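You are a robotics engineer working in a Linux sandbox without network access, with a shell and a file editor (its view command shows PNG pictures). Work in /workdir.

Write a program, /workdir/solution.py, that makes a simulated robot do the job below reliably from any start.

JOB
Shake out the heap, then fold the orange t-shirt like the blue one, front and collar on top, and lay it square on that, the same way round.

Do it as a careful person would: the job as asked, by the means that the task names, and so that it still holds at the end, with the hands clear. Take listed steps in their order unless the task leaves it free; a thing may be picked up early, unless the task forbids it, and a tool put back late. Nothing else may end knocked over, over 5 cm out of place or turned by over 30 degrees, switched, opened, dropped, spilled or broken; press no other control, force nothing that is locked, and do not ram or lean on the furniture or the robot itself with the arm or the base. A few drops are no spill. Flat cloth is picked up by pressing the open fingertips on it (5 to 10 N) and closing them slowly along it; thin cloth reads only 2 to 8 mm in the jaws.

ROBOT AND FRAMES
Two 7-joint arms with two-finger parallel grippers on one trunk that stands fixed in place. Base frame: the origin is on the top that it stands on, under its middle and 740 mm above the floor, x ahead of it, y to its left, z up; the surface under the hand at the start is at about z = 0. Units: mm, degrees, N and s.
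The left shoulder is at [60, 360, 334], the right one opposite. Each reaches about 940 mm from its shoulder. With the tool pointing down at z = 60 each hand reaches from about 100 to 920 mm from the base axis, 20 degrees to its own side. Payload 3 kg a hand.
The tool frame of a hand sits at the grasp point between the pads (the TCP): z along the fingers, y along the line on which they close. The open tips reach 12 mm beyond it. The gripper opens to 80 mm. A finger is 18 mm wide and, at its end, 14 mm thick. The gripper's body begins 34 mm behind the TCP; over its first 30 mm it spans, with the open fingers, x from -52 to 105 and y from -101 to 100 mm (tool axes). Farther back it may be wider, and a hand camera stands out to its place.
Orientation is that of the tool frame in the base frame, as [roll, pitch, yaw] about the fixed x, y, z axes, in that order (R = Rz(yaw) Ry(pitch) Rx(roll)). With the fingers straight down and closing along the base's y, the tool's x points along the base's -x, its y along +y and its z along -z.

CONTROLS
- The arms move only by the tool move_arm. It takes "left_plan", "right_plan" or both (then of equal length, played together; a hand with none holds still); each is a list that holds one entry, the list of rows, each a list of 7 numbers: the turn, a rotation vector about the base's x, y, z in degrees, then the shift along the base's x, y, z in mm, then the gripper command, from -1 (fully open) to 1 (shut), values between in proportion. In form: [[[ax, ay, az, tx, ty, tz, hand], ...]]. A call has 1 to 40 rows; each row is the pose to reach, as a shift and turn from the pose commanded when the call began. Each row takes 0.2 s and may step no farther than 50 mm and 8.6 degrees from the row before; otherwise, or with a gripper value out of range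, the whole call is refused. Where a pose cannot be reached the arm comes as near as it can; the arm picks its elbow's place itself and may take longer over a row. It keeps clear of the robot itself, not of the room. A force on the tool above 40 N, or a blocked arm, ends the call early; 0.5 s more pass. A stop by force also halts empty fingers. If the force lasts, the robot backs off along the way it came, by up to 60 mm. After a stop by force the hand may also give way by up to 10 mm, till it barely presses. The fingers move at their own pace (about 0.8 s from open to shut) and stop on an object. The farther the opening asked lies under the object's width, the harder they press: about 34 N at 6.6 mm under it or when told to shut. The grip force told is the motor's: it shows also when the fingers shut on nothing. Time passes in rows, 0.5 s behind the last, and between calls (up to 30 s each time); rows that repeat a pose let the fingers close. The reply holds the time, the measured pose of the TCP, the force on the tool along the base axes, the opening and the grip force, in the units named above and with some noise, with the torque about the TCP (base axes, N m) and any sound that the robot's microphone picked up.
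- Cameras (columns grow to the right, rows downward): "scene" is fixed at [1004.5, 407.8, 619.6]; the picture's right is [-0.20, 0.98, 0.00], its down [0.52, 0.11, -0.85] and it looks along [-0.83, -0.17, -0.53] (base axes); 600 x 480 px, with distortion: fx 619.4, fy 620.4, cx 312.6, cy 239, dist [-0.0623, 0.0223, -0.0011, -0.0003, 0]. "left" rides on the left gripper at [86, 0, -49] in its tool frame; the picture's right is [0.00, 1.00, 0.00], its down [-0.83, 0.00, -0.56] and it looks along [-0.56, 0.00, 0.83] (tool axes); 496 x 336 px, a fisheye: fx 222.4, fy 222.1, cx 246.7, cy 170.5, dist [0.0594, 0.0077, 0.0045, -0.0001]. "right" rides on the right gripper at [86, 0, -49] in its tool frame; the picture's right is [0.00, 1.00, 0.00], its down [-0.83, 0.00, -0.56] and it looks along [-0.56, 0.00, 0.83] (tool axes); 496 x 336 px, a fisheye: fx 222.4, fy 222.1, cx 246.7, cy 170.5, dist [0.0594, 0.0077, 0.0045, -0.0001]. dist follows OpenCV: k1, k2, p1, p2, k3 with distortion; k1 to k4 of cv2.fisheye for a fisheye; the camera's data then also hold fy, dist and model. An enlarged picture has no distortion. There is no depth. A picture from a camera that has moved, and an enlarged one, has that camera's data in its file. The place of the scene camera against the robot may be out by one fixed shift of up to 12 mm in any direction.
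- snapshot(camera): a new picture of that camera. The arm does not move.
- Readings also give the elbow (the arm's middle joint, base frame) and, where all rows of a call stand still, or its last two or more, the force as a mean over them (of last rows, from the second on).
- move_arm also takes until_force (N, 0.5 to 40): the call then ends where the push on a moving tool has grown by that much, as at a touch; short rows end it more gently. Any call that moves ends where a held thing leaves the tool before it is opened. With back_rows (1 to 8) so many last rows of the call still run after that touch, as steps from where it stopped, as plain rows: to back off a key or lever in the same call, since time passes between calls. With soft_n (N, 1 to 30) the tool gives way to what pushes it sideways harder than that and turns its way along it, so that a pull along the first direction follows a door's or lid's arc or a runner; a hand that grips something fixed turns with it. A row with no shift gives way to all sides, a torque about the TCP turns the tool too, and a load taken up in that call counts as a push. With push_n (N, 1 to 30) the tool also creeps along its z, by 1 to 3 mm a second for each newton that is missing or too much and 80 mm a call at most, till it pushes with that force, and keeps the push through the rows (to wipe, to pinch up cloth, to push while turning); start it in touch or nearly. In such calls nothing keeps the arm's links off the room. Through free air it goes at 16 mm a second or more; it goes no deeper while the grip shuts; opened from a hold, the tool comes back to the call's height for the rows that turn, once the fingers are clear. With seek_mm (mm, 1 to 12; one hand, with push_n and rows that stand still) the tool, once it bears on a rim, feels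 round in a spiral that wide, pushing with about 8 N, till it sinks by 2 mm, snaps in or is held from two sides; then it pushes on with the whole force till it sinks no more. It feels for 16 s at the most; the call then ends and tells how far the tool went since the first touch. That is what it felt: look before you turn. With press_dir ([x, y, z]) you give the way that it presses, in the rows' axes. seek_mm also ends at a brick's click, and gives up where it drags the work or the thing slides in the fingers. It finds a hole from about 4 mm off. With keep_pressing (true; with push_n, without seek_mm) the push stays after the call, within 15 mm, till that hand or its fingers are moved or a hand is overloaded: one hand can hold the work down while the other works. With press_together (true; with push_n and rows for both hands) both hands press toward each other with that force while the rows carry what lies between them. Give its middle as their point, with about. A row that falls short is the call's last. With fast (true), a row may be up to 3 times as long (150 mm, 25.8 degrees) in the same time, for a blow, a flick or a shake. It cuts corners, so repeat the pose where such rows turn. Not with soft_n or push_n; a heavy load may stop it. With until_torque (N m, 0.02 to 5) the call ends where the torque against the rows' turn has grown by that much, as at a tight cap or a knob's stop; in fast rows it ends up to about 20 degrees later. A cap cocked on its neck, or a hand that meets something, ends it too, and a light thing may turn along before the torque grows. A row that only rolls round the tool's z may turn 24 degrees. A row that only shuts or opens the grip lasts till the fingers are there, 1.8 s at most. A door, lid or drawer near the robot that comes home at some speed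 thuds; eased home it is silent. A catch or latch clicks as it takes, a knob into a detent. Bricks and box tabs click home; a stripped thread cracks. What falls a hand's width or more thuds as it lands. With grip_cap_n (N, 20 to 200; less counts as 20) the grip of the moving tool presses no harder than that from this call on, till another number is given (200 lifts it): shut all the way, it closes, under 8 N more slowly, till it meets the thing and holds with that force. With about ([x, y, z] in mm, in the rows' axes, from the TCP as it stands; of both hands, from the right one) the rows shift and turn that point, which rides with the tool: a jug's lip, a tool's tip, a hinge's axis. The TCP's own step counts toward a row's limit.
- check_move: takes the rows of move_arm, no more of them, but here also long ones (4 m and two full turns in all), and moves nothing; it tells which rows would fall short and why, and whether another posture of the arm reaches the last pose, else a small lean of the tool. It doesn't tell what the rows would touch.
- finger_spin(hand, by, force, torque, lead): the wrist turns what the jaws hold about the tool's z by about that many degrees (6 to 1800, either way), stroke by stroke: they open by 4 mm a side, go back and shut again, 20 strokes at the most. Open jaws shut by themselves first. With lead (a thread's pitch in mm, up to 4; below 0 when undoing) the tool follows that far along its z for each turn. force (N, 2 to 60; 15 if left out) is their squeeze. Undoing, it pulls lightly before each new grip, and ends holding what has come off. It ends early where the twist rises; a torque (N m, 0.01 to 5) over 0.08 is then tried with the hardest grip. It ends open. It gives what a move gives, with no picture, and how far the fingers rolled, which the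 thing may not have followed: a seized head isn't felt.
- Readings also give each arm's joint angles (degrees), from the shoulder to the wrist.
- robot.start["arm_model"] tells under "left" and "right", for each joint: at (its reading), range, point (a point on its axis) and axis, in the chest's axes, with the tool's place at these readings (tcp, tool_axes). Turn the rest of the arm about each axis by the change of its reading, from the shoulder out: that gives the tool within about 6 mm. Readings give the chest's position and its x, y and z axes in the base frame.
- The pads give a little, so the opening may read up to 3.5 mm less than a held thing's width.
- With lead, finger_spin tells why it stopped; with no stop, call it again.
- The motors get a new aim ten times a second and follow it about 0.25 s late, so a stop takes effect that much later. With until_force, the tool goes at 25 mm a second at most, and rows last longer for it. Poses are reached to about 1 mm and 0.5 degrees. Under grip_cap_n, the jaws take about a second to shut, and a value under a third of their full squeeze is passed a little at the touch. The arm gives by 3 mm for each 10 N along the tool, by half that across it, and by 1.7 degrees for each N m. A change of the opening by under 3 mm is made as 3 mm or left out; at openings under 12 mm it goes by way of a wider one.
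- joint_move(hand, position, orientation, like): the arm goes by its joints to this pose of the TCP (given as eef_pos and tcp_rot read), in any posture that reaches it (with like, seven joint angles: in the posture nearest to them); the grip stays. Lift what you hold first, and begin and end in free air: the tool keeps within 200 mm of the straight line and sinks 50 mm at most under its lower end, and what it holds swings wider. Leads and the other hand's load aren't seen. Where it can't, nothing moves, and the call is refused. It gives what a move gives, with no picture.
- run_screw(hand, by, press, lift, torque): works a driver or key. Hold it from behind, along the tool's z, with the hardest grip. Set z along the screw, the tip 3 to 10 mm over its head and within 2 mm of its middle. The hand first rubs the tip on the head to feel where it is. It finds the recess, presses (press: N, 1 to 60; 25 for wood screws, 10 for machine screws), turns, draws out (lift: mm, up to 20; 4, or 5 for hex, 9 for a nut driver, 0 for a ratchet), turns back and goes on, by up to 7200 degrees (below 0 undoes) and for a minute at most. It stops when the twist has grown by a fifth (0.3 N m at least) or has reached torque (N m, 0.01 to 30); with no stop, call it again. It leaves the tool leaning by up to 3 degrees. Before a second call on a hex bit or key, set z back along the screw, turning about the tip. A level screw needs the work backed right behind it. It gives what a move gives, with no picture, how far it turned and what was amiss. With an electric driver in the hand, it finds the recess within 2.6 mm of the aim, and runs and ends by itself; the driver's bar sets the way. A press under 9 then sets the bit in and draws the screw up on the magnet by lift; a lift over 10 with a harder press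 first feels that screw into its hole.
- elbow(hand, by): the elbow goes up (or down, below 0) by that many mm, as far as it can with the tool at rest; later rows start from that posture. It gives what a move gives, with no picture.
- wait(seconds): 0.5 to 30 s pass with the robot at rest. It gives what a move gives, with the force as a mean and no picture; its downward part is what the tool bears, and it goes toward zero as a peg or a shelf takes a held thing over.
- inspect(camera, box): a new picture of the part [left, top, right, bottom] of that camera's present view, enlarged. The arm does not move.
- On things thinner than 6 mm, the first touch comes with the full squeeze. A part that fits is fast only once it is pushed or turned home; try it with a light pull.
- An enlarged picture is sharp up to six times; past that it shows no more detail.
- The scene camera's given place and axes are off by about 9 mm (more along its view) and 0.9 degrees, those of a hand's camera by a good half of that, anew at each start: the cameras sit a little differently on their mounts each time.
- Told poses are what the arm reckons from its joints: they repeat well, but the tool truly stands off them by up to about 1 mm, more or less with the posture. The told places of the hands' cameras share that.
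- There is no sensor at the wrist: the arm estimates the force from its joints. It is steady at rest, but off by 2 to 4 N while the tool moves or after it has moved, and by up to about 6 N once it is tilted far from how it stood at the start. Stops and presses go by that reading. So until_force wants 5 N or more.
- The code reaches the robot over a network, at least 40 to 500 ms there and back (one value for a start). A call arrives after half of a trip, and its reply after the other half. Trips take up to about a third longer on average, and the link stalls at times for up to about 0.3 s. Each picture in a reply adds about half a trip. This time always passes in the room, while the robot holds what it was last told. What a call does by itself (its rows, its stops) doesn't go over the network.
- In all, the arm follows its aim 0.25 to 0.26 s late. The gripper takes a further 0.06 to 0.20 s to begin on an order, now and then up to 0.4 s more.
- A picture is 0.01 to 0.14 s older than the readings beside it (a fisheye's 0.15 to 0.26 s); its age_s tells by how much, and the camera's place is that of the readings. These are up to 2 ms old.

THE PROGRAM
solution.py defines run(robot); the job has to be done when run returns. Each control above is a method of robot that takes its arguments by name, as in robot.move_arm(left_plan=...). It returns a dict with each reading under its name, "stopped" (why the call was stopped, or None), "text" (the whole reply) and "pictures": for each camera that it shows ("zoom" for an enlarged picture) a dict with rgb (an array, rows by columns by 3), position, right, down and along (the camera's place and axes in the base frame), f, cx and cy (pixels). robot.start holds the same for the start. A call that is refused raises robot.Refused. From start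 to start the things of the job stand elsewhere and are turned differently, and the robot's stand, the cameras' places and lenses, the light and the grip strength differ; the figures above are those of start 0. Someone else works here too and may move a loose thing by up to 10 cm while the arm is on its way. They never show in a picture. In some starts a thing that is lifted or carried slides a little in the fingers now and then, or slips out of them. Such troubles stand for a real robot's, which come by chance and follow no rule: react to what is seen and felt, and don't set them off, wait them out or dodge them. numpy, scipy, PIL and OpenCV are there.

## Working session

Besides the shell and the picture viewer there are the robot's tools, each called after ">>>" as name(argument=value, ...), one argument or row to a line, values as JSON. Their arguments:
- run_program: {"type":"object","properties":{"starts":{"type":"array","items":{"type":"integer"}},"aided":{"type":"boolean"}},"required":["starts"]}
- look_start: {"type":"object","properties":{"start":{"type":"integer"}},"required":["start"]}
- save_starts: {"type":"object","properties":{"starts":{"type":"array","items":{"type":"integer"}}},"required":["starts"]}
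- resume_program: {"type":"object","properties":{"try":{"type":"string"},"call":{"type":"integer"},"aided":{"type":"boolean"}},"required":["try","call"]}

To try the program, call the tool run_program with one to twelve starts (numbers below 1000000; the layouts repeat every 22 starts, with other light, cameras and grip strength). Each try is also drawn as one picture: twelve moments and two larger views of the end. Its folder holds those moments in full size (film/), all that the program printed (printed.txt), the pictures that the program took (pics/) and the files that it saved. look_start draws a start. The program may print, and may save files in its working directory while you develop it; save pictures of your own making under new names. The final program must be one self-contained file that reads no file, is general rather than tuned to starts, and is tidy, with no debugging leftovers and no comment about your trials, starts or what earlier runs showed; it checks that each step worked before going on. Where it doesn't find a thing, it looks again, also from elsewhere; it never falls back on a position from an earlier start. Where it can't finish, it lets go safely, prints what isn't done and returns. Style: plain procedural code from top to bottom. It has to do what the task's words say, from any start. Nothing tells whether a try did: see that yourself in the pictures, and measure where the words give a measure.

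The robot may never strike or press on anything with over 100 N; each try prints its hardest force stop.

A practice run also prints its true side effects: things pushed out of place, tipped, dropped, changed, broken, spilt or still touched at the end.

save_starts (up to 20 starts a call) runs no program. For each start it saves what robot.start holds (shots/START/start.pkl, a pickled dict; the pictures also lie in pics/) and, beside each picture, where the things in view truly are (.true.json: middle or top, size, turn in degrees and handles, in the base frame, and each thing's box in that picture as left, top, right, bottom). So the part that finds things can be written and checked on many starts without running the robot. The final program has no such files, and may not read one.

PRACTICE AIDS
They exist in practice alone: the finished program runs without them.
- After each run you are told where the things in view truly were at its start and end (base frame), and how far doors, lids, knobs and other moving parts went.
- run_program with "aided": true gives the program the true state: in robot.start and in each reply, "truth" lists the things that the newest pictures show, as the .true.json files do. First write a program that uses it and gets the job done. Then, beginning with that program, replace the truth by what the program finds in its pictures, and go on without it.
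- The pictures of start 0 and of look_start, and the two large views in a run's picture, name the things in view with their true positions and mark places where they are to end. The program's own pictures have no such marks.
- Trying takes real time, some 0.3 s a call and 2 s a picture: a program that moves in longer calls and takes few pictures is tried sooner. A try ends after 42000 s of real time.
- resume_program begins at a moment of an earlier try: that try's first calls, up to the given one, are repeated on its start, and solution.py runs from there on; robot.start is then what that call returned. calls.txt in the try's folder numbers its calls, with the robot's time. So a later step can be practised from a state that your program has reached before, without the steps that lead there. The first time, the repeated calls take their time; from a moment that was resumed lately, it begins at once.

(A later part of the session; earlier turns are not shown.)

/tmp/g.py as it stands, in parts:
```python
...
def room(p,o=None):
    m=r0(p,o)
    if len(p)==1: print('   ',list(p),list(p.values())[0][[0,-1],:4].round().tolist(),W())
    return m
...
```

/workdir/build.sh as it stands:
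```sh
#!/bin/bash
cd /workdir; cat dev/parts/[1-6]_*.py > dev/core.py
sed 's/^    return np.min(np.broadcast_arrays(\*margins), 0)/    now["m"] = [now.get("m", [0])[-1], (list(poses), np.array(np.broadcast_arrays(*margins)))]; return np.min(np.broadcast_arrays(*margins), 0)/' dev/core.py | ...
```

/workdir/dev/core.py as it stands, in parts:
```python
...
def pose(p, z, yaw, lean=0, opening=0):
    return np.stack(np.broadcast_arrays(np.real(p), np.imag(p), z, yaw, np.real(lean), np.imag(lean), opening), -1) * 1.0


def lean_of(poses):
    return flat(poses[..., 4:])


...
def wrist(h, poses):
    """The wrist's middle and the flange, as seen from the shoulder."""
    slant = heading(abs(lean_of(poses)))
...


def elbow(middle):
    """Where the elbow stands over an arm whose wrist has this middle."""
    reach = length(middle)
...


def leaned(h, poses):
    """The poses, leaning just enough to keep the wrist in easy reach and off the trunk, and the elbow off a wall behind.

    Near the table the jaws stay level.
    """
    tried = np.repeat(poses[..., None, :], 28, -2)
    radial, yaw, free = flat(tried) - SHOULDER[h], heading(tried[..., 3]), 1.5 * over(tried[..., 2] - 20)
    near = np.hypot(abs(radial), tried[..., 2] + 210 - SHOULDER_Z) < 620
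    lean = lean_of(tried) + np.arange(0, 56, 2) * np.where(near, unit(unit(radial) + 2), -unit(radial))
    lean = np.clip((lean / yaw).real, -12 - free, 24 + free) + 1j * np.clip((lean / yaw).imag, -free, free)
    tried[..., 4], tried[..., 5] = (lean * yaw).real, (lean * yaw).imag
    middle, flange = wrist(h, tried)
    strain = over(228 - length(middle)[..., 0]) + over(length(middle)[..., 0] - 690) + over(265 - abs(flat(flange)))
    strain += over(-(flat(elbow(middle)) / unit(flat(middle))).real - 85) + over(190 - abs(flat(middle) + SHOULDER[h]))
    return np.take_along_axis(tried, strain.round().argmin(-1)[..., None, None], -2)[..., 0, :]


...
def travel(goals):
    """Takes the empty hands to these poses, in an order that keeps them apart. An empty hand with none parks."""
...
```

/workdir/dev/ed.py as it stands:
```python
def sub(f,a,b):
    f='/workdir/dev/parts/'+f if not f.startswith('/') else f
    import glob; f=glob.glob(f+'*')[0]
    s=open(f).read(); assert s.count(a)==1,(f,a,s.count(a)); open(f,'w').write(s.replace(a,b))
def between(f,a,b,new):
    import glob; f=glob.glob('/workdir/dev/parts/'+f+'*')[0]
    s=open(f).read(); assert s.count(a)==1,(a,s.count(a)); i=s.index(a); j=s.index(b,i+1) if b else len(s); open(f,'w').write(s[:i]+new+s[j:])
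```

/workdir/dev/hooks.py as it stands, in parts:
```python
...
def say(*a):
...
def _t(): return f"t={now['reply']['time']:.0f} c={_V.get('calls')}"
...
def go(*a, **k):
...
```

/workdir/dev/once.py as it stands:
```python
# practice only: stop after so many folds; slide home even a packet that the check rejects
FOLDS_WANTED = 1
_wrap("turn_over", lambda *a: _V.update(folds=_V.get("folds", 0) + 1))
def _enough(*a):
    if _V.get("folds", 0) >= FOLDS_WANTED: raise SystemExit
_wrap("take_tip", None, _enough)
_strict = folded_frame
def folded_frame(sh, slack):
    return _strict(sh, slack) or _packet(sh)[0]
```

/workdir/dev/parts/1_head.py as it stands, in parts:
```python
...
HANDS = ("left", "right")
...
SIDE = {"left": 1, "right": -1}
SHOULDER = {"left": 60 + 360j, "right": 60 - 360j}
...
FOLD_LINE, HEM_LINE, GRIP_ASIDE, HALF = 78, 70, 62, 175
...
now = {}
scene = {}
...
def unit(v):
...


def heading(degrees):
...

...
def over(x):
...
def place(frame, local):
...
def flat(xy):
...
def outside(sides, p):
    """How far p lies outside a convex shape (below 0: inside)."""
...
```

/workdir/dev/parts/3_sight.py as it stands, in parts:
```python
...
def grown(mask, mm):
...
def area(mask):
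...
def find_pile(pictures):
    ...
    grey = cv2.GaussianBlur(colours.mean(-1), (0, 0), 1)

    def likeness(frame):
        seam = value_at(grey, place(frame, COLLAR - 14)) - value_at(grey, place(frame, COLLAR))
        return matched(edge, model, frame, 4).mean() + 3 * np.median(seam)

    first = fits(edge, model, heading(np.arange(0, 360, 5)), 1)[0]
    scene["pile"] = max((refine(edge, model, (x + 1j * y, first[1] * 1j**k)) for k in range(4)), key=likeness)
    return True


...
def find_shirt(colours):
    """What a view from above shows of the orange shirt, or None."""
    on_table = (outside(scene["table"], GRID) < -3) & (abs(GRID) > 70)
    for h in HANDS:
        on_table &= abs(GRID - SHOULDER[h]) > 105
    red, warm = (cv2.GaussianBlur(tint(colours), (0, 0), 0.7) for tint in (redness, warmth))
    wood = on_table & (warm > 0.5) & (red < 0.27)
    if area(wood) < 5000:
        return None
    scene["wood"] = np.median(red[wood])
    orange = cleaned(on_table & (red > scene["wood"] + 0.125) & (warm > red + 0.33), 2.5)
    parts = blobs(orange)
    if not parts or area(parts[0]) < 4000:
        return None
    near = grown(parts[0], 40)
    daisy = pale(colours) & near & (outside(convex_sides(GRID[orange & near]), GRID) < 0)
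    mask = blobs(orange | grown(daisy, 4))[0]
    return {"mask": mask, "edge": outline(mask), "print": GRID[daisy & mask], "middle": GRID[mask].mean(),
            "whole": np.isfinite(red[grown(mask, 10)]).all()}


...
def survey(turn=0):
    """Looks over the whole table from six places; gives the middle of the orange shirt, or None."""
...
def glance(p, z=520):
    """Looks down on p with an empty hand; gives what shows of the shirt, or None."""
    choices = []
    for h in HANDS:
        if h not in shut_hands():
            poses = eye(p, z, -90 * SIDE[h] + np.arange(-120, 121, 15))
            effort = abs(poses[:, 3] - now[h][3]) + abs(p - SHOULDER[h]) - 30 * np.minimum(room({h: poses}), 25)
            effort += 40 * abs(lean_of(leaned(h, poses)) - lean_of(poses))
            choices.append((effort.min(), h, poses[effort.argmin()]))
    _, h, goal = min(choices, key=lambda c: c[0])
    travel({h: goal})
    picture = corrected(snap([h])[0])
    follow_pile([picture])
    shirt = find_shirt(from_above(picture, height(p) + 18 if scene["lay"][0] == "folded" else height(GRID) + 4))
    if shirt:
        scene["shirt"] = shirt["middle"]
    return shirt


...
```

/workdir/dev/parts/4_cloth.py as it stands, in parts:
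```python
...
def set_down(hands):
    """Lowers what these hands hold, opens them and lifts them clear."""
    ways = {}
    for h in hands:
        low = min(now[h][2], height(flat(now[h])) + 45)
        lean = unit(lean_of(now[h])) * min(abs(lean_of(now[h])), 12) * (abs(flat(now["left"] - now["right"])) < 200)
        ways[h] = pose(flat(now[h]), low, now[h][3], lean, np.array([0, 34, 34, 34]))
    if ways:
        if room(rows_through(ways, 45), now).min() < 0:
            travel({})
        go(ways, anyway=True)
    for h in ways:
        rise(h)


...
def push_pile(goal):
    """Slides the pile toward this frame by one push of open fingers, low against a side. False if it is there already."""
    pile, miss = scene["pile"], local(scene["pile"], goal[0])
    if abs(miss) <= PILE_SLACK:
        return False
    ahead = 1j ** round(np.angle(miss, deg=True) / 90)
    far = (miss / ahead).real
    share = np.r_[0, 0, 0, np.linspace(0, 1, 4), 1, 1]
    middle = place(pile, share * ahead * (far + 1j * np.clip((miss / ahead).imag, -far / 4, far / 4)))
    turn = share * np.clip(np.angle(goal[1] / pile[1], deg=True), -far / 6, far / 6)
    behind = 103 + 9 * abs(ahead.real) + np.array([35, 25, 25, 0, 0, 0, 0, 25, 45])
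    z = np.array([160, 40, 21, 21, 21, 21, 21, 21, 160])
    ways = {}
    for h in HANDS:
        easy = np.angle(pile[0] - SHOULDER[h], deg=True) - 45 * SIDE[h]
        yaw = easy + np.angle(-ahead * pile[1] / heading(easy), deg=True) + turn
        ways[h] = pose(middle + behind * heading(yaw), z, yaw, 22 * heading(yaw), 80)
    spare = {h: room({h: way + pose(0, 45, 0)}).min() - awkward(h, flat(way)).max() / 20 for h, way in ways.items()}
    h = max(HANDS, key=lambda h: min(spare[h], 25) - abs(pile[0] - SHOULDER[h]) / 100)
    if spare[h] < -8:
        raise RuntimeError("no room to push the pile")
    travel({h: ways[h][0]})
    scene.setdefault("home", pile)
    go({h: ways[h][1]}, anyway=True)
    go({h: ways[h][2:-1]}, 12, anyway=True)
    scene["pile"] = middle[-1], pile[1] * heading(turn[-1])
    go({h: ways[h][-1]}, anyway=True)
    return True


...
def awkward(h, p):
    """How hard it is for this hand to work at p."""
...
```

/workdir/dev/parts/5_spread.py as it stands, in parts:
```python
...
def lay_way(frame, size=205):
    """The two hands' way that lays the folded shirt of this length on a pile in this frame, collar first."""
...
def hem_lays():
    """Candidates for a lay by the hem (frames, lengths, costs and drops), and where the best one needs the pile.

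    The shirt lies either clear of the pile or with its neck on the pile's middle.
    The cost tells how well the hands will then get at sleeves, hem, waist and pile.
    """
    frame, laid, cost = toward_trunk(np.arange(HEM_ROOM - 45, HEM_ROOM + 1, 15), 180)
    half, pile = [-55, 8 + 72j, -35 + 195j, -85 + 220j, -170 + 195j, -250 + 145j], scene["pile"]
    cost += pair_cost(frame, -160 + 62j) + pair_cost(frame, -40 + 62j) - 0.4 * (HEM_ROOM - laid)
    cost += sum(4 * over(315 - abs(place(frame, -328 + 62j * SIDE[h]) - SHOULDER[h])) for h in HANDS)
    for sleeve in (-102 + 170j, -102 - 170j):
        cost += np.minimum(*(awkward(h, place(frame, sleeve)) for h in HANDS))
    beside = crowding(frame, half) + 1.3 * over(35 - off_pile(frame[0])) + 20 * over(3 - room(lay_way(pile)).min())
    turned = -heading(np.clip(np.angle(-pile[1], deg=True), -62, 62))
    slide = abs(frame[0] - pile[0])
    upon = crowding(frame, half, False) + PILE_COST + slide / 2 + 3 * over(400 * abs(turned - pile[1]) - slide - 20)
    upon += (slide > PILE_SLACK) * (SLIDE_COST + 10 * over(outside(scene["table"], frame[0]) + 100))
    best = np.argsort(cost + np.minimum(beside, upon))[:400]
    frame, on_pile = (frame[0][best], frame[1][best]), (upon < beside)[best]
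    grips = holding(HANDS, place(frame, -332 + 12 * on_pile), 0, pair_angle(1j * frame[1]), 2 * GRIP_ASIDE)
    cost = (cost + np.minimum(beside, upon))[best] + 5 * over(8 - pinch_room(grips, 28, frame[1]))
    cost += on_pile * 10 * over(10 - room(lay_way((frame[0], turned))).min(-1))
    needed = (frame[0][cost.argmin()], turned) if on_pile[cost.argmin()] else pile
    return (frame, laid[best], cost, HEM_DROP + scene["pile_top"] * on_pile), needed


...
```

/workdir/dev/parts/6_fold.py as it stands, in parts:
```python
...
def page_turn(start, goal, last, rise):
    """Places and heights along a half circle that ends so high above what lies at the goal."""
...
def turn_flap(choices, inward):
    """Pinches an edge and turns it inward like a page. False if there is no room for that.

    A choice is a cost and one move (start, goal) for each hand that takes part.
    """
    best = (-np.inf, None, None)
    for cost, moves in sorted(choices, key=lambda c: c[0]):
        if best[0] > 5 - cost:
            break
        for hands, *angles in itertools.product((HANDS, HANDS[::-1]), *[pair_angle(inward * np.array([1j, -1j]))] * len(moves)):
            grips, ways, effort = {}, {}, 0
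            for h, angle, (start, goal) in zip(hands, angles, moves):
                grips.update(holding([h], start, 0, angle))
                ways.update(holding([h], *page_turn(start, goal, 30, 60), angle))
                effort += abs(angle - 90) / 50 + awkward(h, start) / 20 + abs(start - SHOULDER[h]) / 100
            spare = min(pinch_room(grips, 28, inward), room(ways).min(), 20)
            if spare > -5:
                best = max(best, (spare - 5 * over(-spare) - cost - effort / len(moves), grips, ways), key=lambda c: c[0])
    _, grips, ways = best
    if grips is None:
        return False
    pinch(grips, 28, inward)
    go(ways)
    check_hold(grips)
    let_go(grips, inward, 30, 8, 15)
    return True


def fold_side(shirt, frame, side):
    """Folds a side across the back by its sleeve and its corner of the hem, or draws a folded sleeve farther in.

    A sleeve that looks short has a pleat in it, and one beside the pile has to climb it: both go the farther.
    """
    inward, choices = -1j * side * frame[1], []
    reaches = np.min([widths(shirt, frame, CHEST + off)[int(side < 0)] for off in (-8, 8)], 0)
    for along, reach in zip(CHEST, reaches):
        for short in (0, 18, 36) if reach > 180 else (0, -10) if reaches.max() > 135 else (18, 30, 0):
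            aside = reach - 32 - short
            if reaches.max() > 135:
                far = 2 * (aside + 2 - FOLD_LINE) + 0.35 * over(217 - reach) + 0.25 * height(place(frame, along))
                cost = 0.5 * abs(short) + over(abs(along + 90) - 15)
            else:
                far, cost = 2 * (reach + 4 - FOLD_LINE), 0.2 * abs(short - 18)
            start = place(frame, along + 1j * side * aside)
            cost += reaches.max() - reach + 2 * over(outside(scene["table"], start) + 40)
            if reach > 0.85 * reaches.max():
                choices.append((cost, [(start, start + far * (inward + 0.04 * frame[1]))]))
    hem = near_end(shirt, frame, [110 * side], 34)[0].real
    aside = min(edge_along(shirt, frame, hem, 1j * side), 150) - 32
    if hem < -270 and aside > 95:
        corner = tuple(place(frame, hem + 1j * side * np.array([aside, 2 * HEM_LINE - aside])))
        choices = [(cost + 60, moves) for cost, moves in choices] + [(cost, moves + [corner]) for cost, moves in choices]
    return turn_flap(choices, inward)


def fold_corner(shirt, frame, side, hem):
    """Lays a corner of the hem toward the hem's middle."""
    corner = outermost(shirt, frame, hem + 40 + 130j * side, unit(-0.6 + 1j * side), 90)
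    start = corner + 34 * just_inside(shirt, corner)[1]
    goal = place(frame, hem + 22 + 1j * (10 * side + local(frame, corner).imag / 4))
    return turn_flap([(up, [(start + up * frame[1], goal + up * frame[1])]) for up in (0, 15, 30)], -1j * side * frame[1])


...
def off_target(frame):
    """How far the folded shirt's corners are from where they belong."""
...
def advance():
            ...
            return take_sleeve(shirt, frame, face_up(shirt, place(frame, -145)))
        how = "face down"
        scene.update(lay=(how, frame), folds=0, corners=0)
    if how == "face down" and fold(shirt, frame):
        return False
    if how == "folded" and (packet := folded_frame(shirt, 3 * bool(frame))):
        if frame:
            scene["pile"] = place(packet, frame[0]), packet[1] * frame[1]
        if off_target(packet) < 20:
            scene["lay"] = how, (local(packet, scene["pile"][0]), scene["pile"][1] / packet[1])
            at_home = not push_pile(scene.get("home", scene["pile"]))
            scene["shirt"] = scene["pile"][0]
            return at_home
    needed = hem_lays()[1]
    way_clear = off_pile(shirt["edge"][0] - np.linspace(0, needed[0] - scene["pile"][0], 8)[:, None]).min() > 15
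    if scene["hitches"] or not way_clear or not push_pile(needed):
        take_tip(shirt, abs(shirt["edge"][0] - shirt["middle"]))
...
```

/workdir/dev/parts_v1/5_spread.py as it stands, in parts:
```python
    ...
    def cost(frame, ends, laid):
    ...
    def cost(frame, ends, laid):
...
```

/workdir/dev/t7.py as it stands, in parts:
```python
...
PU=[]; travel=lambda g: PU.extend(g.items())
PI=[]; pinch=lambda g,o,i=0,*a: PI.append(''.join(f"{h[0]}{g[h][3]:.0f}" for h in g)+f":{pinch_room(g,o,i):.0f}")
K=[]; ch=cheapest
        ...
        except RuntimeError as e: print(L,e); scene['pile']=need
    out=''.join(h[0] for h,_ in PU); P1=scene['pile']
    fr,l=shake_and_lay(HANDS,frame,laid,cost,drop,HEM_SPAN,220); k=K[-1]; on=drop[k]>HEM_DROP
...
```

```bash
cd /workdir && cat > /tmp/e.py <<'EOF'
import sys; sys.path.insert(0,'dev')
from ed import *
between('4_','    ways = {}\n    for h in HANDS:\n        easy','    return True','''    back, choices = -ahead * pile[1] * heading(turn), []
    for h, (facing, lean) in itertools.product(HANDS, ((1, 22), (-1, 12))):
        easy = np.angle(pile[0] - SHOULDER[h], deg=True) - 45 * SIDE[h]
        yaw = easy + np.angle(facing * back[0] / heading(easy), deg=True) + turn
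        way = pose(middle + behind * back, z, yaw, lean * back, 80)
        spare = min(room({h: way + pose(0, 45, 0)}).min(), 25)
        choices.append((spare + lean - awkward(h, flat(way)).max() / 10 - abs(pile[0] - SHOULDER[h]) / 100, spare, h, way))
    _, spare, h, way = max(choices, key=lambda c: c[0])
    if spare < -8:
        raise RuntimeError("no room to push the pile")
    travel({h: way[0]})
    scene.setdefault("home", pile)
    go({h: way[1]}, anyway=True)
    go({h: way[2:-1]}, 12, anyway=True)
    scene["pile"] = middle[-1], pile[1] * heading(turn[-1])
    go({h: way[-1]}, anyway=True)
''')
between('6_','            for h, angle, (start, goal) in zip(hands, angles, moves):','                effort +=','''            for h, angle, (start, goal, lean) in zip(hands, angles, moves):
                yaw = angle - 90 - 90 * SIDE[h]
                lean *= 1 if (lean / heading(yaw)).real > 0 else 0.6
                grips[h], ways[h] = pose(start, 0, yaw, lean), pose(*page_turn(start, goal, 30, 60), yaw, lean)
''')
sub('6_','one move (start, goal) for each','one move (start, goal, lean) for each')
sub('6_','choices.append((cost, [(start, start + far * (inward + 0.04 * frame[1]))]))','sleeves.append((cost, start, start + far * (inward + 0.04 * frame[1])))')
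sub('6_','    inward, choices = -1j * side * frame[1], []','    inward, sleeves = -1j * side * frame[1], []')
between('6_','    if hem < -270 and aside > 95','    return turn_flap(choices, inward)','''    choices = [(cost + 60, [(*sleeve, 0)]) for cost, *sleeve in sleeves]
    if hem < -270 and aside > 95:
        corner = place(frame, hem + 1j * side * np.array([aside, 2 * HEM_LINE - aside]))
        choices += [(cost + lean / 4, [(*sleeve, lean * frame[1]), (*corner, 0)]) for cost, *sleeve in sleeves for lean in (0, 20)]
''')
sub('6_','goal + up * frame[1])]) for up','goal + up * frame[1], 0)]) for up')
sub('5_','    slide = abs(frame[0] - pile[0])\n','    slide = abs(place(frame, 15) - pile[0])\n')
sub('5_','outside(scene["table"], frame[0]) + 100','outside(scene["table"], place(frame, 15)) + 85')
sub('5_','lay_way((frame[0], turned))','lay_way((place(frame, 15), turned))')
sub('5_','needed = (frame[0][cost.argmin()], turned)','needed = (place(frame, 15)[cost.argmin()], turned)')
EOF
python3 /tmp/e.py && ./build.sh dev/once.py && sed -i 's/f"{h\[0\]}{g\[h\]\[3\]:.0f}"/f"{h[0]}{g[h][3]:.0f}\/{abs(lean_of(g[h])):.0f}"/' dev/t7.py && python3 dev/t7.py
```

```text
1371 dev/core.py
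0 (534-1j) -134  -> (534-1j) -134  neck (540+0j) 0 370 cost 110 ON hem 8.0 8.0 8.0 waist 37 39 -89 flip 24.0 l-180/12r0/0:27 r180/12l0/0:27 0.4s 0.1s
1 (186-559j) 148 r -> (484-273j) 148 r neck (481-266j) -45 355 cost 335 ON hem -1.0 2.0 4.0 waist 4 4 4 flip 23.0 r135/0l-45/0:11 r-45/20l-45/0:14 0.4s 0.1s
2 (313-495j) 133 r -> (559-193j) 133 r neck (522+162j) 30 355 cost 55  hem 8.0 8.0 10.0 waist 20 17 13 flip 23.0 l30/20r30/0:21 l-150/0r30/0:17 0.4s 0.1s
3 (393+16j) -119 l -> (469-5j) -119 r neck (465+0j) 0 355 cost 525 ON hem -26.0 -1.0 8.0 waist 16 25 -62 flip 8.0 l0/20r0/0:0 r0/20l0/0:0 0.4s 1.2s
4 (626+109j) -140  -> (626+109j) -140  neck (616+104j) 15 400 cost 69 ON hem 19.0 25.0 27.0 waist 27 25 -19 flip 22.0 l-165/12r15/0:27 l-165/12r15/0:27 0.4s 0.2s
5 (513-10j) -142  -> (513-10j) -142  neck (510+0j) 0 400 cost 125 ON hem 8.0 8.0 8.0 waist 34 35 -17 flip 37.0 l0/20r0/0:25 r0/20l0/0:25 0.3s 0.1s
6 (512-5j) -124  -> (512-5j) -124  neck (510+0j) 0 400 cost 124 ON hem 8.0 8.0 8.0 waist 34 35 -109 flip 11.0 l0/20r0/0:25 r0/20l0/0:25 0.3s 0.1s
7 (431+0j) -137 ll -> (524+52j) -137 l neck (522+52j) 7 400 cost 118 ON hem 8.0 8.0 8.0 waist 30 32 34 flip 36.0 l8/20r8/0:22 r8/20l-172/0:26 0.4s 0.2s
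8 (543+169j) -129 l -> (517+181j) -129 r neck (507+177j) 30 355 cost 126 ON hem 8.0 10.0 16.0 waist 24 20 15 flip 34.0 l30/20r30/0:24 l-150/12r30/0:27 0.4s 0.2s
9 (420+41j) -153 r -> (516+125j) -153 l neck (498+136j) 23 355 cost 172 ON hem 3.0 3.0 3.0 waist 27 27 22 flip 33.0 l22/20r22/0:19 l-158/12r22/0:27 0.4s 0.2s
10 (581+296j) -96 l -> (589+162j) -118 ll neck (548-192j) -30 385 cost 42  hem 15.0 21.0 22.0 waist 12 8 8 flip 15.0 r150/0l-30/0:12 r150/12l-30/0:25 0.4s 0.2s
11 (602+98j) -129  -> (602+98j) -129  neck (601+89j) 15 400 cost 74 ON hem 10.0 15.0 21.0 waist 30 29 5 flip 24.0 l-165/12r15/0:27 l-165/12r15/0:27 0.4s 0.2s
12 (415+56j) -127 l -> (510+138j) -127 l neck (498+136j) 23 355 cost 173 ON hem 3.0 3.0 3.0 waist 27 27 22 flip 32.0 l22/20r22/0:19 l-158/12r22/0:27 0.4s 0.2s
14 (488-22j) -135 l -> (562+22j) -135 l neck (567+22j) 7 400 cost 95 ON hem 8.0 8.0 8.0 waist 40 39 2 flip 26.0 l-172/12r8/0:27 r8/20l-172/0:27 0.4s 0.2s
15 (463+74j) -138 l -> (525+165j) -138 l neck (507+177j) 30 355 cost 133 ON hem 8.0 10.0 16.0 waist 24 20 15 flip 35.0 l30/20r30/0:24 l-150/12r30/0:27 0.4s 0.2s
17 (365-537j) 136 r -> (561-194j) 136 r neck (522+162j) 30 355 cost 55  hem 8.0 8.0 10.0 waist 20 17 13 flip 24.0 l30/20r30/0:21 l-150/0r30/0:17 0.4s 0.1s
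19 (525-6j) -131  -> (525-6j) -131  neck (525+0j) 0 355 cost 117 ON hem 8.0 8.0 8.0 waist 35 37 -113 flip 19.0 l-180/12r0/0:21 r180/12l0/0:21 0.4s 0.1s
```

```bash
cd /workdir && cat > dev/x61.py <<'EOF'
def _ab():
    e = (flat(np.array(now["reply"]["right_elbow"])) - SHOULDER["right"]) / heading(45)
    m = flat(elbow(wrist("right", now["right"])[0])) / heading(45)
    return f"{now['right'][:6].round().astype(int).tolist()} ab ({e.real:.0f},{-e.imag:.0f}) model ({m.real:.0f},{-m.imag:.0f}) {np.round(now['reply']['right_joint angles']).astype(int).tolist()}"
def advance():
    scene["shirt"] = survey(); glance(scene["pile"][0])
    for goal in (hem_lays()[1], scene["pile"]):
        for _ in range(3):
            if not push_pile(goal): break
            say("F", now["reply"]["left_wrist_force"], now["reply"]["right_wrist_force"]); glance(scene["pile"][0])
    if abs(scene["home"][0] - 545 - 168j) < 30:
        for reset in (0, 1):
            travel({"right": pose(193 - 1j, 150, 60, 0, 80)}); go({"right": pose(193 - 1j, 60, 60, 0, 80)}); say("low", _ab())
            try:
                for p, z in ((200 - 10j, 90), (215 - 20j, 210), (240 - 50j, 400), (270 - 80j, 400), (300 - 105j, 400), (330 - 125j, 400), (360 - 150j, 400), (415 - 177j, 420)):
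                    go({"right": pose(p, z, 85, 0, 80)}, 20); say("   ", _ab())
                    if reset and z == 400 and p.real == 270:
                        now["reply"] = now["robot"].elbow(hand="right", by=60); say("elbow", _t(), _ab())
            except RuntimeError as e: say(e, _ab())
            travel({})
    raise SystemExit
EOF
./build.sh dev/x61.py
```

```text
1371 dev/core.py
```

>>> run_program(
  starts=[1196,1197,1198,1195],
  aided=true,
)

```text
start 1196: the program ran to its end; ended at 117 s after 59 calls; force stops 0; side effects: none; picture: runs/061_start1196/film.png
truly, at the start (base frame, mm): orange t-shirt middle [369.0, 369.0, 33.0], its own corners (two of the hem, then the upper outer ends) [[306.0, 287.0, 3.0], [384.0, 330.0, 1.0], [466.0, 344.0, 4.0], [289.0, 429.0, 1.0]], the middle of its top edge [426.0, 453.0, 11.0], 23% lying open; folded blue t-shirt middle [547.0, 167.0, 30.0], turned 141.0 degrees; folded yellow t-shirt middle [549.0, 157.0, 10.0], turned 138.0 degrees
truly, at the end (base frame, mm): orange t-shirt middle [371.0, 371.0, 31.0], its own corners (two of the hem, then the upper outer ends) [[306.0, 287.0, 3.0], [384.0, 330.0, 1.0], [466.0, 344.0, 4.0], [289.0, 429.0, 1.0]], the middle of its top edge [426.0, 453.0, 11.0], 23% lying open

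start 1197: the program ran to its end; ended at 106 s after 59 calls; force stops 1, the hardest at 40 N; side effects: toddler pile was pushed out of place; picture: runs/061_start1197/film.png
truly, at the start (base frame, mm): orange t-shirt middle [316.0, 286.0, 33.0], its own corners (two of the hem, then the upper outer ends) [[266.0, 194.0, 3.0], [336.0, 249.0, 1.0], [416.0, 276.0, 4.0], [227.0, 332.0, 1.0]], the middle of its top edge [358.0, 377.0, 11.0], 23% lying open; folded blue t-shirt middle [419.0, 40.0, 30.0], turned 118.0 degrees; folded yellow t-shirt middle [419.0, 35.0, 10.0], turned 115.0 degrees
truly, at the end (base frame, mm): orange t-shirt middle [316.0, 286.0, 33.0], its own corners (two of the hem, then the upper outer ends) [[266.0, 194.0, 3.0], [336.0, 249.0, 1.0], [416.0, 276.0, 4.0], [227.0, 332.0, 1.0]], the middle of its top edge [358.0, 377.0, 11.0], 23% lying open; folded blue t-shirt middle [460.0, 83.0, 30.0], turned 121.0 degrees; folded yellow t-shirt middle [462.0, 80.0, 10.0], turned 119.0 degrees

start 1198: the program ran to its end; ended at 74 s after 40 calls; force stops 0; side effects: none; picture: runs/061_start1198/film.png
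truly, at the start (base frame, mm): orange t-shirt middle [363.0, 434.0, 33.0], its own corners (two of the hem, then the upper outer ends) [[416.0, 344.0, 3.0], [404.0, 433.0, 1.0], [422.0, 515.0, 4.0], [277.0, 381.0, 1.0]], the middle of its top edge [305.0, 517.0, 11.0], 23% lying open; folded blue t-shirt middle [584.0, 299.0, 30.0], turned 175.0 degrees; folded yellow t-shirt middle [589.0, 294.0, 10.0], turned 172.0 degrees
truly, at the end (base frame, mm): orange t-shirt middle [363.0, 434.0, 33.0], its own corners (two of the hem, then the upper outer ends) [[416.0, 344.0, 3.0], [404.0, 433.0, 1.0], [422.0, 515.0, 4.0], [277.0, 381.0, 1.0]], the middle of its top edge [305.0, 517.0, 11.0], 23% lying open; folded blue t-shirt middle [581.0, 288.0, 30.0], turned 173.0 degrees; folded yellow t-shirt middle [584.0, 288.0, 10.0], turned 172.0 degrees

start 1195: the program ran to its end; ended at 372 s after 196 calls; force stops 0; side effects: none; picture: runs/061_start1195/film.png
truly, at the start (base frame, mm): orange t-shirt middle [332.0, 256.0, 33.0], its own corners (two of the hem, then the upper outer ends) [[314.0, 154.0, 3.0], [362.0, 228.0, 1.0], [429.0, 280.0, 4.0], [232.0, 271.0, 1.0]], the middle of its top edge [341.0, 357.0, 11.0], 23% lying open; folded blue t-shirt middle [431.0, -2.0, 30.0], turned 134.0 degrees; folded yellow t-shirt middle [431.0, -10.0, 10.0], turned 131.0 degrees
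truly, at the end (base frame, mm): orange t-shirt middle [332.0, 256.0, 33.0], its own corners (two of the hem, then the upper outer ends) [[314.0, 154.0, 3.0], [362.0, 228.0, 1.0], [429.0, 280.0, 4.0], [232.0, 271.0, 1.0]], the middle of its top edge [341.0, 357.0, 11.0], 23% lying open; folded blue t-shirt middle [431.0, -2.0, 30.0], turned 134.0 degrees; folded yellow t-shirt middle [431.0, -10.0, 10.0], turned 131.0 degrees
```

```bash
cd /workdir; for d in runs/061_*; do echo "== $d"; grep -vE "^L|blue at|survey" $d/log.txt | cut -c1-230; done
```

```text
== runs/061_start1195
   pile (431,-1)@-137 [([431.0, -2.0, 30.0], 134.0), ([431.0, -10.0, 10.0], 131.0)]
   TEXT w 2 (row 2: the arm can't take that pose from this posture; short by 36.0 mm and 2.0 degrees) right joints allow a turn about the tool's z of: [360.0, -50.0] chest position: [-0.0, 0.0, 333.8] chest axes: [[1.0, 0.0, 0.0],
step broken off: a hand fell short
   recover t=36 c=21 l[460, 571, 340, -50, 0, 0] op 80.1 r[327, -99, 116, 224, -11, -14] op 80.1 
   elbow off right 134 [327.0, -29.0, 236.0, 224.0, -11.0, -14.0, 34.0] [100.6, -29.3, -56.1, 157.3, -47.7, 29.8, -139.1]
   TEXT w 2 (row 2: the arm can't take that pose from this posture; short by 36.0 mm and 2.0 degrees) right joints allow a turn about the tool's z of: [360.0, -50.0] chest position: [-0.0, 0.0, 333.8] chest axes: [[1.0, 0.0, 0.0],
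step broken off: a hand fell short
   recover t=81 c=45 l[460, 570, 340, -50, 0, 0] op 80.1 r[327, -100, 116, 223, -11, -14] op 79.4 
   TEXT w 2 (row 2: the arm can't take that pose from this posture; short by 36.0 mm and 2.0 degrees) right joints allow a turn about the tool's z of: [360.0, -50.0] chest position: [-0.0, 0.0, 333.8] chest axes: [[1.0, 0.0, 0.0],
step broken off: a hand fell short
   recover t=128 c=69 l[460, 571, 340, -50, 0, 0] op 80.1 r[327, -100, 116, 223, -11, -14] op 79.8 
   TEXT w 2 (row 2: the arm can't take that pose from this posture; short by 37.0 mm and 2.0 degrees) right joints allow a turn about the tool's z of: [350.0, -50.0] chest position: [-0.0, 0.0, 333.8] chest axes: [[1.0, 0.0, 0.0],
step broken off: a hand fell short
   recover t=177 c=94 l[460, 570, 340, -50, 0, 0] op 80.1 r[328, -99, 117, 223, -11, -14] op 79.8 
   TEXT w 2 (row 2: the arm can't take that pose from this posture; short by 38.0 mm and 3.0 degrees) right joints allow a turn about the tool's z of: [350.0, -50.0] chest position: [-0.0, 0.0, 333.8] chest axes: [[1.0, 0.0, 0.0],
step broken off: a hand fell short
   recover t=226 c=119 l[461, 571, 340, -50, 0, 0] op 80.1 r[328, -99, 118, 223, -11, -14] op 79.8 
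   TEXT w 2 (row 2: the arm can't take that pose from this posture; short by 36.0 mm and 2.0 degrees) right joints allow a turn about the tool's z of: [360.0, -50.0] chest position: [-0.0, 0.0, 333.8] chest axes: [[1.0, 0.0, 0.0],
step broken off: a hand fell short
   recover t=271 c=143 l[460, 570, 340, -50, 0, 0] op 80.1 r[327, -100, 117, 223, -11, -14] op 79.8 
   TEXT w 2 (row 2: the arm can't take that pose from this posture; short by 38.0 mm and 2.0 degrees) right joints allow a turn about the tool's z of: [350.0, -50.0] chest position: [-0.0, 0.0, 333.8] chest axes: [[1.0, 0.0, 0.0],
step broken off: a hand fell short
   recover t=320 c=168 l[460, 569, 340, -50, 0, 0] op 80.1 r[328, -99, 118, 223, -11, -14] op 79.8 
   TEXT w 2 (row 2: the arm can't take that pose from this posture; short by 36.0 mm and 2.0 degrees) right joints allow a turn about the tool's z of: [360.0, -50.0] chest position: [-0.0, 0.0, 333.8] chest axes: [[1.0, 0.0, 0.0],
step broken off: a hand fell short
   recover t=364 c=192 l[460, 571, 340, -50, 0, 0] op 80.1 r[326, -100, 117, 223, -11, -14] op 80.1 
   recover t=371 c=195 l[460, 570, 340, -50, 0, 0] op 80.1 r[326, -30, 237, 223, -11, -14] op 34.3 
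Not done: the orange t-shirt does not lie neatly folded on the blue one.
end t=372 c=196 real=315
== runs/061_start1196
   pile (547,168)@-129 [([547.0, 167.0, 30.0], 141.0), ([549.0, 157.0, 10.0], 138.0)]
   pushed t=42 c=23 goal (514,177)@-129 thought (518,181)@-129 l[633, 88, 160, -39, 17, -14] op 80.1 r[460, -570, 340, 50, 0, 0] op 80.1
F [1.1, 0.4, -0.2] [0.9, -1.4, -1.2]
   pile (520,189)@-129 [([521.0, 187.0, 30.0], 141.0), ([523.0, 178.0, 10.0], 139.0)]
   pushed t=59 c=31 goal (547,168)@-129 thought (547,168)@-129 l[460, 570, 340, -50, 0, 0] op 80.1 r[432, 261, 160, 141, -17, 14] op 80.1
F [1.8, -0.5, 0.0] [-0.1, -0.5, 0.3]
   pile (541,178)@-126 [([542.0, 176.0, 30.0], 144.0), ([543.0, 169.0, 10.0], 143.0)]
low [193, -1, 60, 60, 4, 1] ab (129,-59) model (128,-55) [68, 11, 2, 156, 10, 16, 1]
    [200, -10, 90, 85, 0, 0] ab (96,-40) model (93,-40) [66, 4, 2, 160, 0, 16, -17]
    [215, -20, 210, 85, 0, 0] ab (-23,4) model (-24,9) [64, -19, 2, 159, 1, 40, -21]
    [240, -50, 400, 85, 11, 4] ab (-80,35) model (-84,13) [63, -30, -6, 136, 5, 83, -28]
    [270, -80, 400, 85, 13, 4] ab (-82,41) model (-85,2) [62, -30, -11, 136, 3, 85, -33]
    [300, -105, 400, 85, 14, 4] ab (-81,42) model (-83,-6) [60, -30, -14, 136, 1, 86, -37]
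    [330, -125, 400, 85, 12, 3] ab (-83,42) model (-80,-12) [58, -30, -16, 136, -2, 84, -41]
    [360, -150, 400, 85, 10, 2] ab (-86,43) model (-77,-18) [55, -30, -19, 135, -5, 83, -45]
    [415, -177, 420, 85, 0, 0] ab (-93,45) model (-77,-25) [54, -31, -22, 134, -11, 76, -48]
low [193, -1, 60, 60, 4, 1] ab (130,-58) model (128,-55) [68, 11, 2, 156, 10, 15, 0]
    [200, -10, 90, 85, 0, 0] ab (96,-40) model (93,-40) [66, 4, 2, 160, -1, 16, -16]
    [215, -20, 210, 85, 0, 0] ab (-24,6) model (-24,9) [64, -19, 2, 159, 0, 40, -20]
    [240, -50, 400, 85, 11, 4] ab (-81,37) model (-84,13) [64, -30, -6, 137, 4, 82, -28]
    [270, -80, 400, 85, 13, 4] ab (-81,39) model (-85,2) [61, -30, -10, 136, 3, 85, -33]
elbow t=108 c=54 [270, -80, 400, 85, 13, 4] ab (-81,39) model (-85,2) [61, -30, -10, 136, 3, 85, -33]
    [300, -105, 400, 85, 14, 4] ab (-84,45) model (-83,-6) [60, -31, -15, 136, 0, 85, -36]
    [330, -125, 400, 85, 12, 3] ab (-84,44) model (-80,-12) [58, -30, -17, 136, -2, 84, -40]
    [360, -150, 400, 85, 10, 2] ab (-86,45) model (-77,-18) [56, -31, -20, 136, -5, 82, -44]
    [415, -177, 420, 85, 0, 0] ab (-93,43) model (-77,-25) [53, -31, -21, 134, -11, 76, -48]
time limit
end t=116 c=59 real=109
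== runs/061_start1197
   pile (421,42)@-152 [([419.0, 40.0, 30.0], 118.0), ([419.0, 35.0, 10.0], 115.0)]
   elbow off right 135 [300.0, -22.0, 40.0, 208.0, -19.0, -10.0, 80.0] [2.6, 26.8, 42.7, 146.8, -113.7, 23.9, -57.9]
   wrist off right [300.0, -22.0, 40.0, 208.0, -19.0, -10.0, 80.0] [2.6, 26.8, 42.7, 146.8, -113.7, 23.9, -57.9]
step broken off: stopped in row 11 (right hand): the force on the tool passed its limit at 40 N (the readings are from after the stop); the commanded pose is now the measured one
   recover t=42 c=23 l[460, 570, 340, -50, 0, 0] op 80.0 r[352, 17, 24, 207, -20, -9] op 80.0 
   wrist off right [352.0, 17.0, 145.0, 208.0, -20.0, -9.0, 34.0] [-2.4, 9.7, 48.7, 146.8, -69.2, 15.3, -97.1]
   pile (459,69)@-151 [([457.0, 67.0, 30.0], 119.0), ([456.0, 63.0, 10.0], 117.0)]
   wrist off left [339.0, 3.0, 40.0, -151.0, -19.0, -11.0, 80.0] [62.8, 22.1, -9.0, 140.8, -52.9, 23.5, -46.3]
   pushed t=88 c=49 goal (510,138)@-151 thought (517,125)@-151 l[380, 48, 160, -151, -19, -11] op 80.0 r[460, -570, 340, 50, 0, 0] op 33.4
F [0.5, -2.9, 0.5] [0.3, -0.6, 0.5]
   pile (520,122)@-149 [([518.0, 120.0, 30.0], 121.0), ([519.0, 116.0, 10.0], 118.0)]
   pushed t=103 c=56 goal (459,69)@-151 thought (459,69)@-151 l[596, 146, 160, 29, 19, 11] op 80.0 r[460, -570, 340, 50, 0, 0] op 33.4
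F [-0.6, 0.0, 1.7] [0.1, -0.8, 0.9]
   pile (462,85)@-149 [([460.0, 83.0, 30.0], 121.0), ([462.0, 80.0, 10.0], 119.0)]
time limit
end t=105 c=59 real=101
== runs/061_start1198
   pile (583,301)@-95 [([584.0, 299.0, 30.0], 175.0), ([589.0, 294.0, 10.0], 172.0)]
   pushed t=44 c=23 goal (589,162)@-118 thought (589,162)@-118 l[663, 301, 160, 62, 10, 19] op 80.1 r[460, -570, 340, 50, 0, 0] op 80.1
F [-0.2, 1.2, 0.1] [-0.3, -0.1, -0.9]
   pile (575,178)@-119 [([575.0, 176.0, 30.0], 151.0), ([578.0, 178.0, 10.0], 150.0)]
   pushed t=58 c=30 goal (583,301)@-95 thought (604,289)@-100 l[576, 135, 160, -100, -4, -22] op 80.1 r[460, -570, 340, 50, 0, 0] op 80.1
F [-0.8, -1.4, 1.4] [-0.5, 0.5, -1.2]
   pile (605,285)@-100 [([607.0, 283.0, 30.0], 170.0), ([610.0, 284.0, 10.0], 169.0)]
   pushed t=71 c=37 goal (583,301)@-95 thought (582,296)@-96 l[729, 281, 160, -6, 22, -2] op 80.1 r[460, -570, 340, 50, 0, 0] op 80.1
F [0.8, 0.0, 2.1] [0.0, 0.2, -1.1]
   pile (579,290)@-96 [([581.0, 288.0, 30.0], 173.0), ([584.0, 288.0, 10.0], 172.0)]
time limit
end t=72 c=40 real=73
```

```bash
cd /workdir && cat > /tmp/e.py <<'EOF'
import sys; sys.path.insert(0,'dev')
from ed import *
sub('4_','''        choices.append((spare + lean - awkward(h, flat(way)).max() / 10 - abs(pile[0] - SHOULDER[h]) / 100, spare, h, way))
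''','''        effort = awkward(h, flat(way) + 6 * lean_of(way)).max() / 3 + abs(pile[0] - SHOULDER[h]) / 100
        choices.append((spare + lean - 5 * over(-spare) - effort, spare, h, way))
''')
sub('4_','z = np.array([160, 40, 21, 21, 21, 21, 21, 21, 160])','z = np.array([140, 40, 21, 21, 21, 21, 21, 21, 140])')
sub('1_','unit(flat(middle))).real - 85)','unit(flat(middle))).real - 68)') if 0 else sub('2_','unit(flat(middle))).real - 85)','unit(flat(middle))).real - 68)')
sub('3_','''            "whole": np.isfinite''','''            "blue beside": area(on_table & near & (warm < -0.1) & ~grown(mask, 26)), "whole": np.isfinite''')
sub('6_','        if off_target(packet) < 20:','        if off_target(packet) < 20 and shirt["blue beside"] < 400:')
EOF
python3 /tmp/e.py && ./build.sh dev/once.py && sed -i "s/''.join(h\[0\] for h,_ in PU)/' '.join(h[0]+f'{g[3]:.0f}\/{abs(lean_of(g)):.0f}\/{abs(lean_of(leaned(h,g))-lean_of(g)):.0f}' for h,g in PU)/g" dev/t7.py && python3 dev/t7.py | cut -c1-200; cat dev/dryf.py
```

```text
1372 dev/core.py
0 (534-1j) -134  -> (534-1j) -134  neck (540+0j) 0 370 cost 110 ON hem 8.0 8.0 8.0 waist 37 39 -89 flip 24.0 l-180/12r0/0:27 r180/12l0/0:27 0.4s 0.1s
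1 (186-559j) 148 r58/12/0 -> (484-273j) 148 r58/22/0 neck (481-266j) -45 355 cost 335 ON hem -1.0 2.0 4.0 waist 4 4 4 flip 23.0 r135/0l-45/0:11 r-45/20l-45/0:14 0.3s 0.1s
2 (313-495j) 133 r43/12/10 -> (559-193j) 133 r43/22/0 neck (522+162j) 30 355 cost 55  hem 8.0 8.0 10.0 waist 20 17 13 flip 23.0 l30/20r30/0:21 l-150/0r30/0:17 0.4s 0.1s
3 (393+16j) -119 r-29/12/0 -> (469-5j) -119 r-29/22/0 neck (465+0j) 0 355 cost 525 ON hem -26.0 -1.0 8.0 waist 16 25 -62 flip 8.0 l0/20r0/0:0 r0/20l0/0:0 0.3s 1.3s
4 (626+109j) -140  -> (626+109j) -140  neck (616+104j) 15 400 cost 69 ON hem 19.0 25.0 27.0 waist 27 25 -19 flip 22.0 l-165/12r15/0:27 l-165/12r15/0:27 0.4s 0.2s
5 (513-10j) -142  -> (513-10j) -142  neck (510+0j) 0 400 cost 125 ON hem 8.0 8.0 8.0 waist 34 35 -17 flip 37.0 l0/20r0/0:25 r0/20l0/0:25 0.4s 0.1s
6 (512-5j) -124  -> (512-5j) -124  neck (510+0j) 0 400 cost 124 ON hem 8.0 8.0 8.0 waist 34 35 -109 flip 11.0 l0/20r0/0:25 r0/20l0/0:25 0.4s 0.1s
7 (431+0j) -137 r43/12/0 l-137/22/0 -> (524+52j) -137 l43/22/0 neck (522+52j) 7 400 cost 118 ON hem 8.0 8.0 8.0 waist 30 32 34 flip 36.0 l8/20r8/0:22 r8/20l-172/0:26 0.4s 0.2s
8 (543+169j) -129 l-219/12/0 -> (517+181j) -129 l-39/12/0 neck (507+177j) 30 355 cost 126 ON hem 8.0 10.0 16.0 waist 24 20 15 flip 28.0 l30/20r30/0:24 l-150/12r30/0:27 0.4s 0.2s
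9 (420+41j) -153 l-153/22/2 -> (516+125j) -153 l-153/12/0 neck (498+136j) 23 355 cost 172 ON hem 3.0 3.0 3.0 waist 27 27 22 flip 33.0 l22/20r22/0:19 l-158/12r22/0:27 0.4s 0.2s
10 (581+296j) -96 l84/22/0 -> (589+162j) -118 l-118/22/0 l-189/12/0 neck (548-192j) -30 385 cost 42  hem 15.0 21.0 22.0 waist 12 8 8 flip 15.0 r150/0l-30/0:12 r150/12l-30/0:25 0.4s 0.2s
11 (602+98j) -129  -> (602+98j) -129  neck (601+89j) 15 400 cost 74 ON hem 10.0 15.0 21.0 waist 30 29 5 flip 24.0 l-165/12r15/0:27 l-165/12r15/0:27 0.4s 0.2s
12 (415+56j) -127 l-127/22/0 -> (510+138j) -127 l53/22/0 neck (498+136j) 23 355 cost 173 ON hem 3.0 3.0 3.0 waist 27 27 22 flip 32.0 l22/20r22/0:19 l-158/12r22/0:27 0.4s 0.2s
14 (488-22j) -135 l-135/22/0 -> (562+22j) -135 l-135/12/0 neck (567+22j) 7 400 cost 95 ON hem 8.0 8.0 8.0 waist 40 39 2 flip 26.0 l-172/12r8/0:27 r8/20l-172/0:27 0.4s 0.2s
15 (463+74j) -138 l-138/22/0 -> (525+165j) -138 l42/22/0 neck (507+177j) 30 355 cost 133 ON hem 8.0 10.0 16.0 waist 24 20 15 flip 35.0 l30/20r30/0:24 l-150/12r30/0:27 0.4s 0.2s
17 (365-537j) 136 r46/12/0 -> (561-194j) 136 r46/22/0 neck (522+162j) 30 355 cost 55  hem 8.0 8.0 10.0 waist 20 17 13 flip 24.0 l30/20r30/0:21 l-150/0r30/0:17 0.3s 0.1s
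19 (525-6j) -131  -> (525-6j) -131  neck (525+0j) 0 355 cost 117 ON hem 8.0 8.0 8.0 waist 35 37 -113 flip 19.0 l-180/12r0/0:21 r180/12l0/0:21 0.4s 0.1s
# dry run of fold decisions on saved looks: dryf.py <tries> <steps>
exec(open('/workdir/dev/st.py').read())
import traceback,time
LOG=[]
def go(ways,*a,**k):
    for h,w in ways.items(): now[h]=np.array(w,ndmin=2)[-1]
def pinch(grips,o,inward=0,least=0): LOG.append(' '.join(f'{h[0]}{g[:4].round().astype(int).tolist()}' for h,g in grips.items())+f' room {pinch_room(grips,o,inward):.0f}')
let_go=check_hold=lift=follow_pile=lambda *a,**k: None
snap=lambda h: []
for T,s,n,st,rest in looks(sys.argv[1].split(','),sys.argv[2].split(',')):
    d=load(T,s,n); sh=d['shirt']; LOG.clear(); now.update({h:PARK[h].copy() for h in HANDS}); t=time.time()
    if sh is None: continue
    try:
        if st=='hem':
            fr=top_of(sh,d['last'])[0]; now.update({h:PARK[h].copy() for h in HANDS}); scene.update(lay=('face down',fr))
        scene['folds']=scene['corners']=0; LOG.append(str(fold(sh,scene['lay'][1])))
    except RuntimeError as e: LOG.append('!! '+str(e))
    print(T,s,n,st,' | '.join(LOG),f'{time.time()-t:.1f}s')
```

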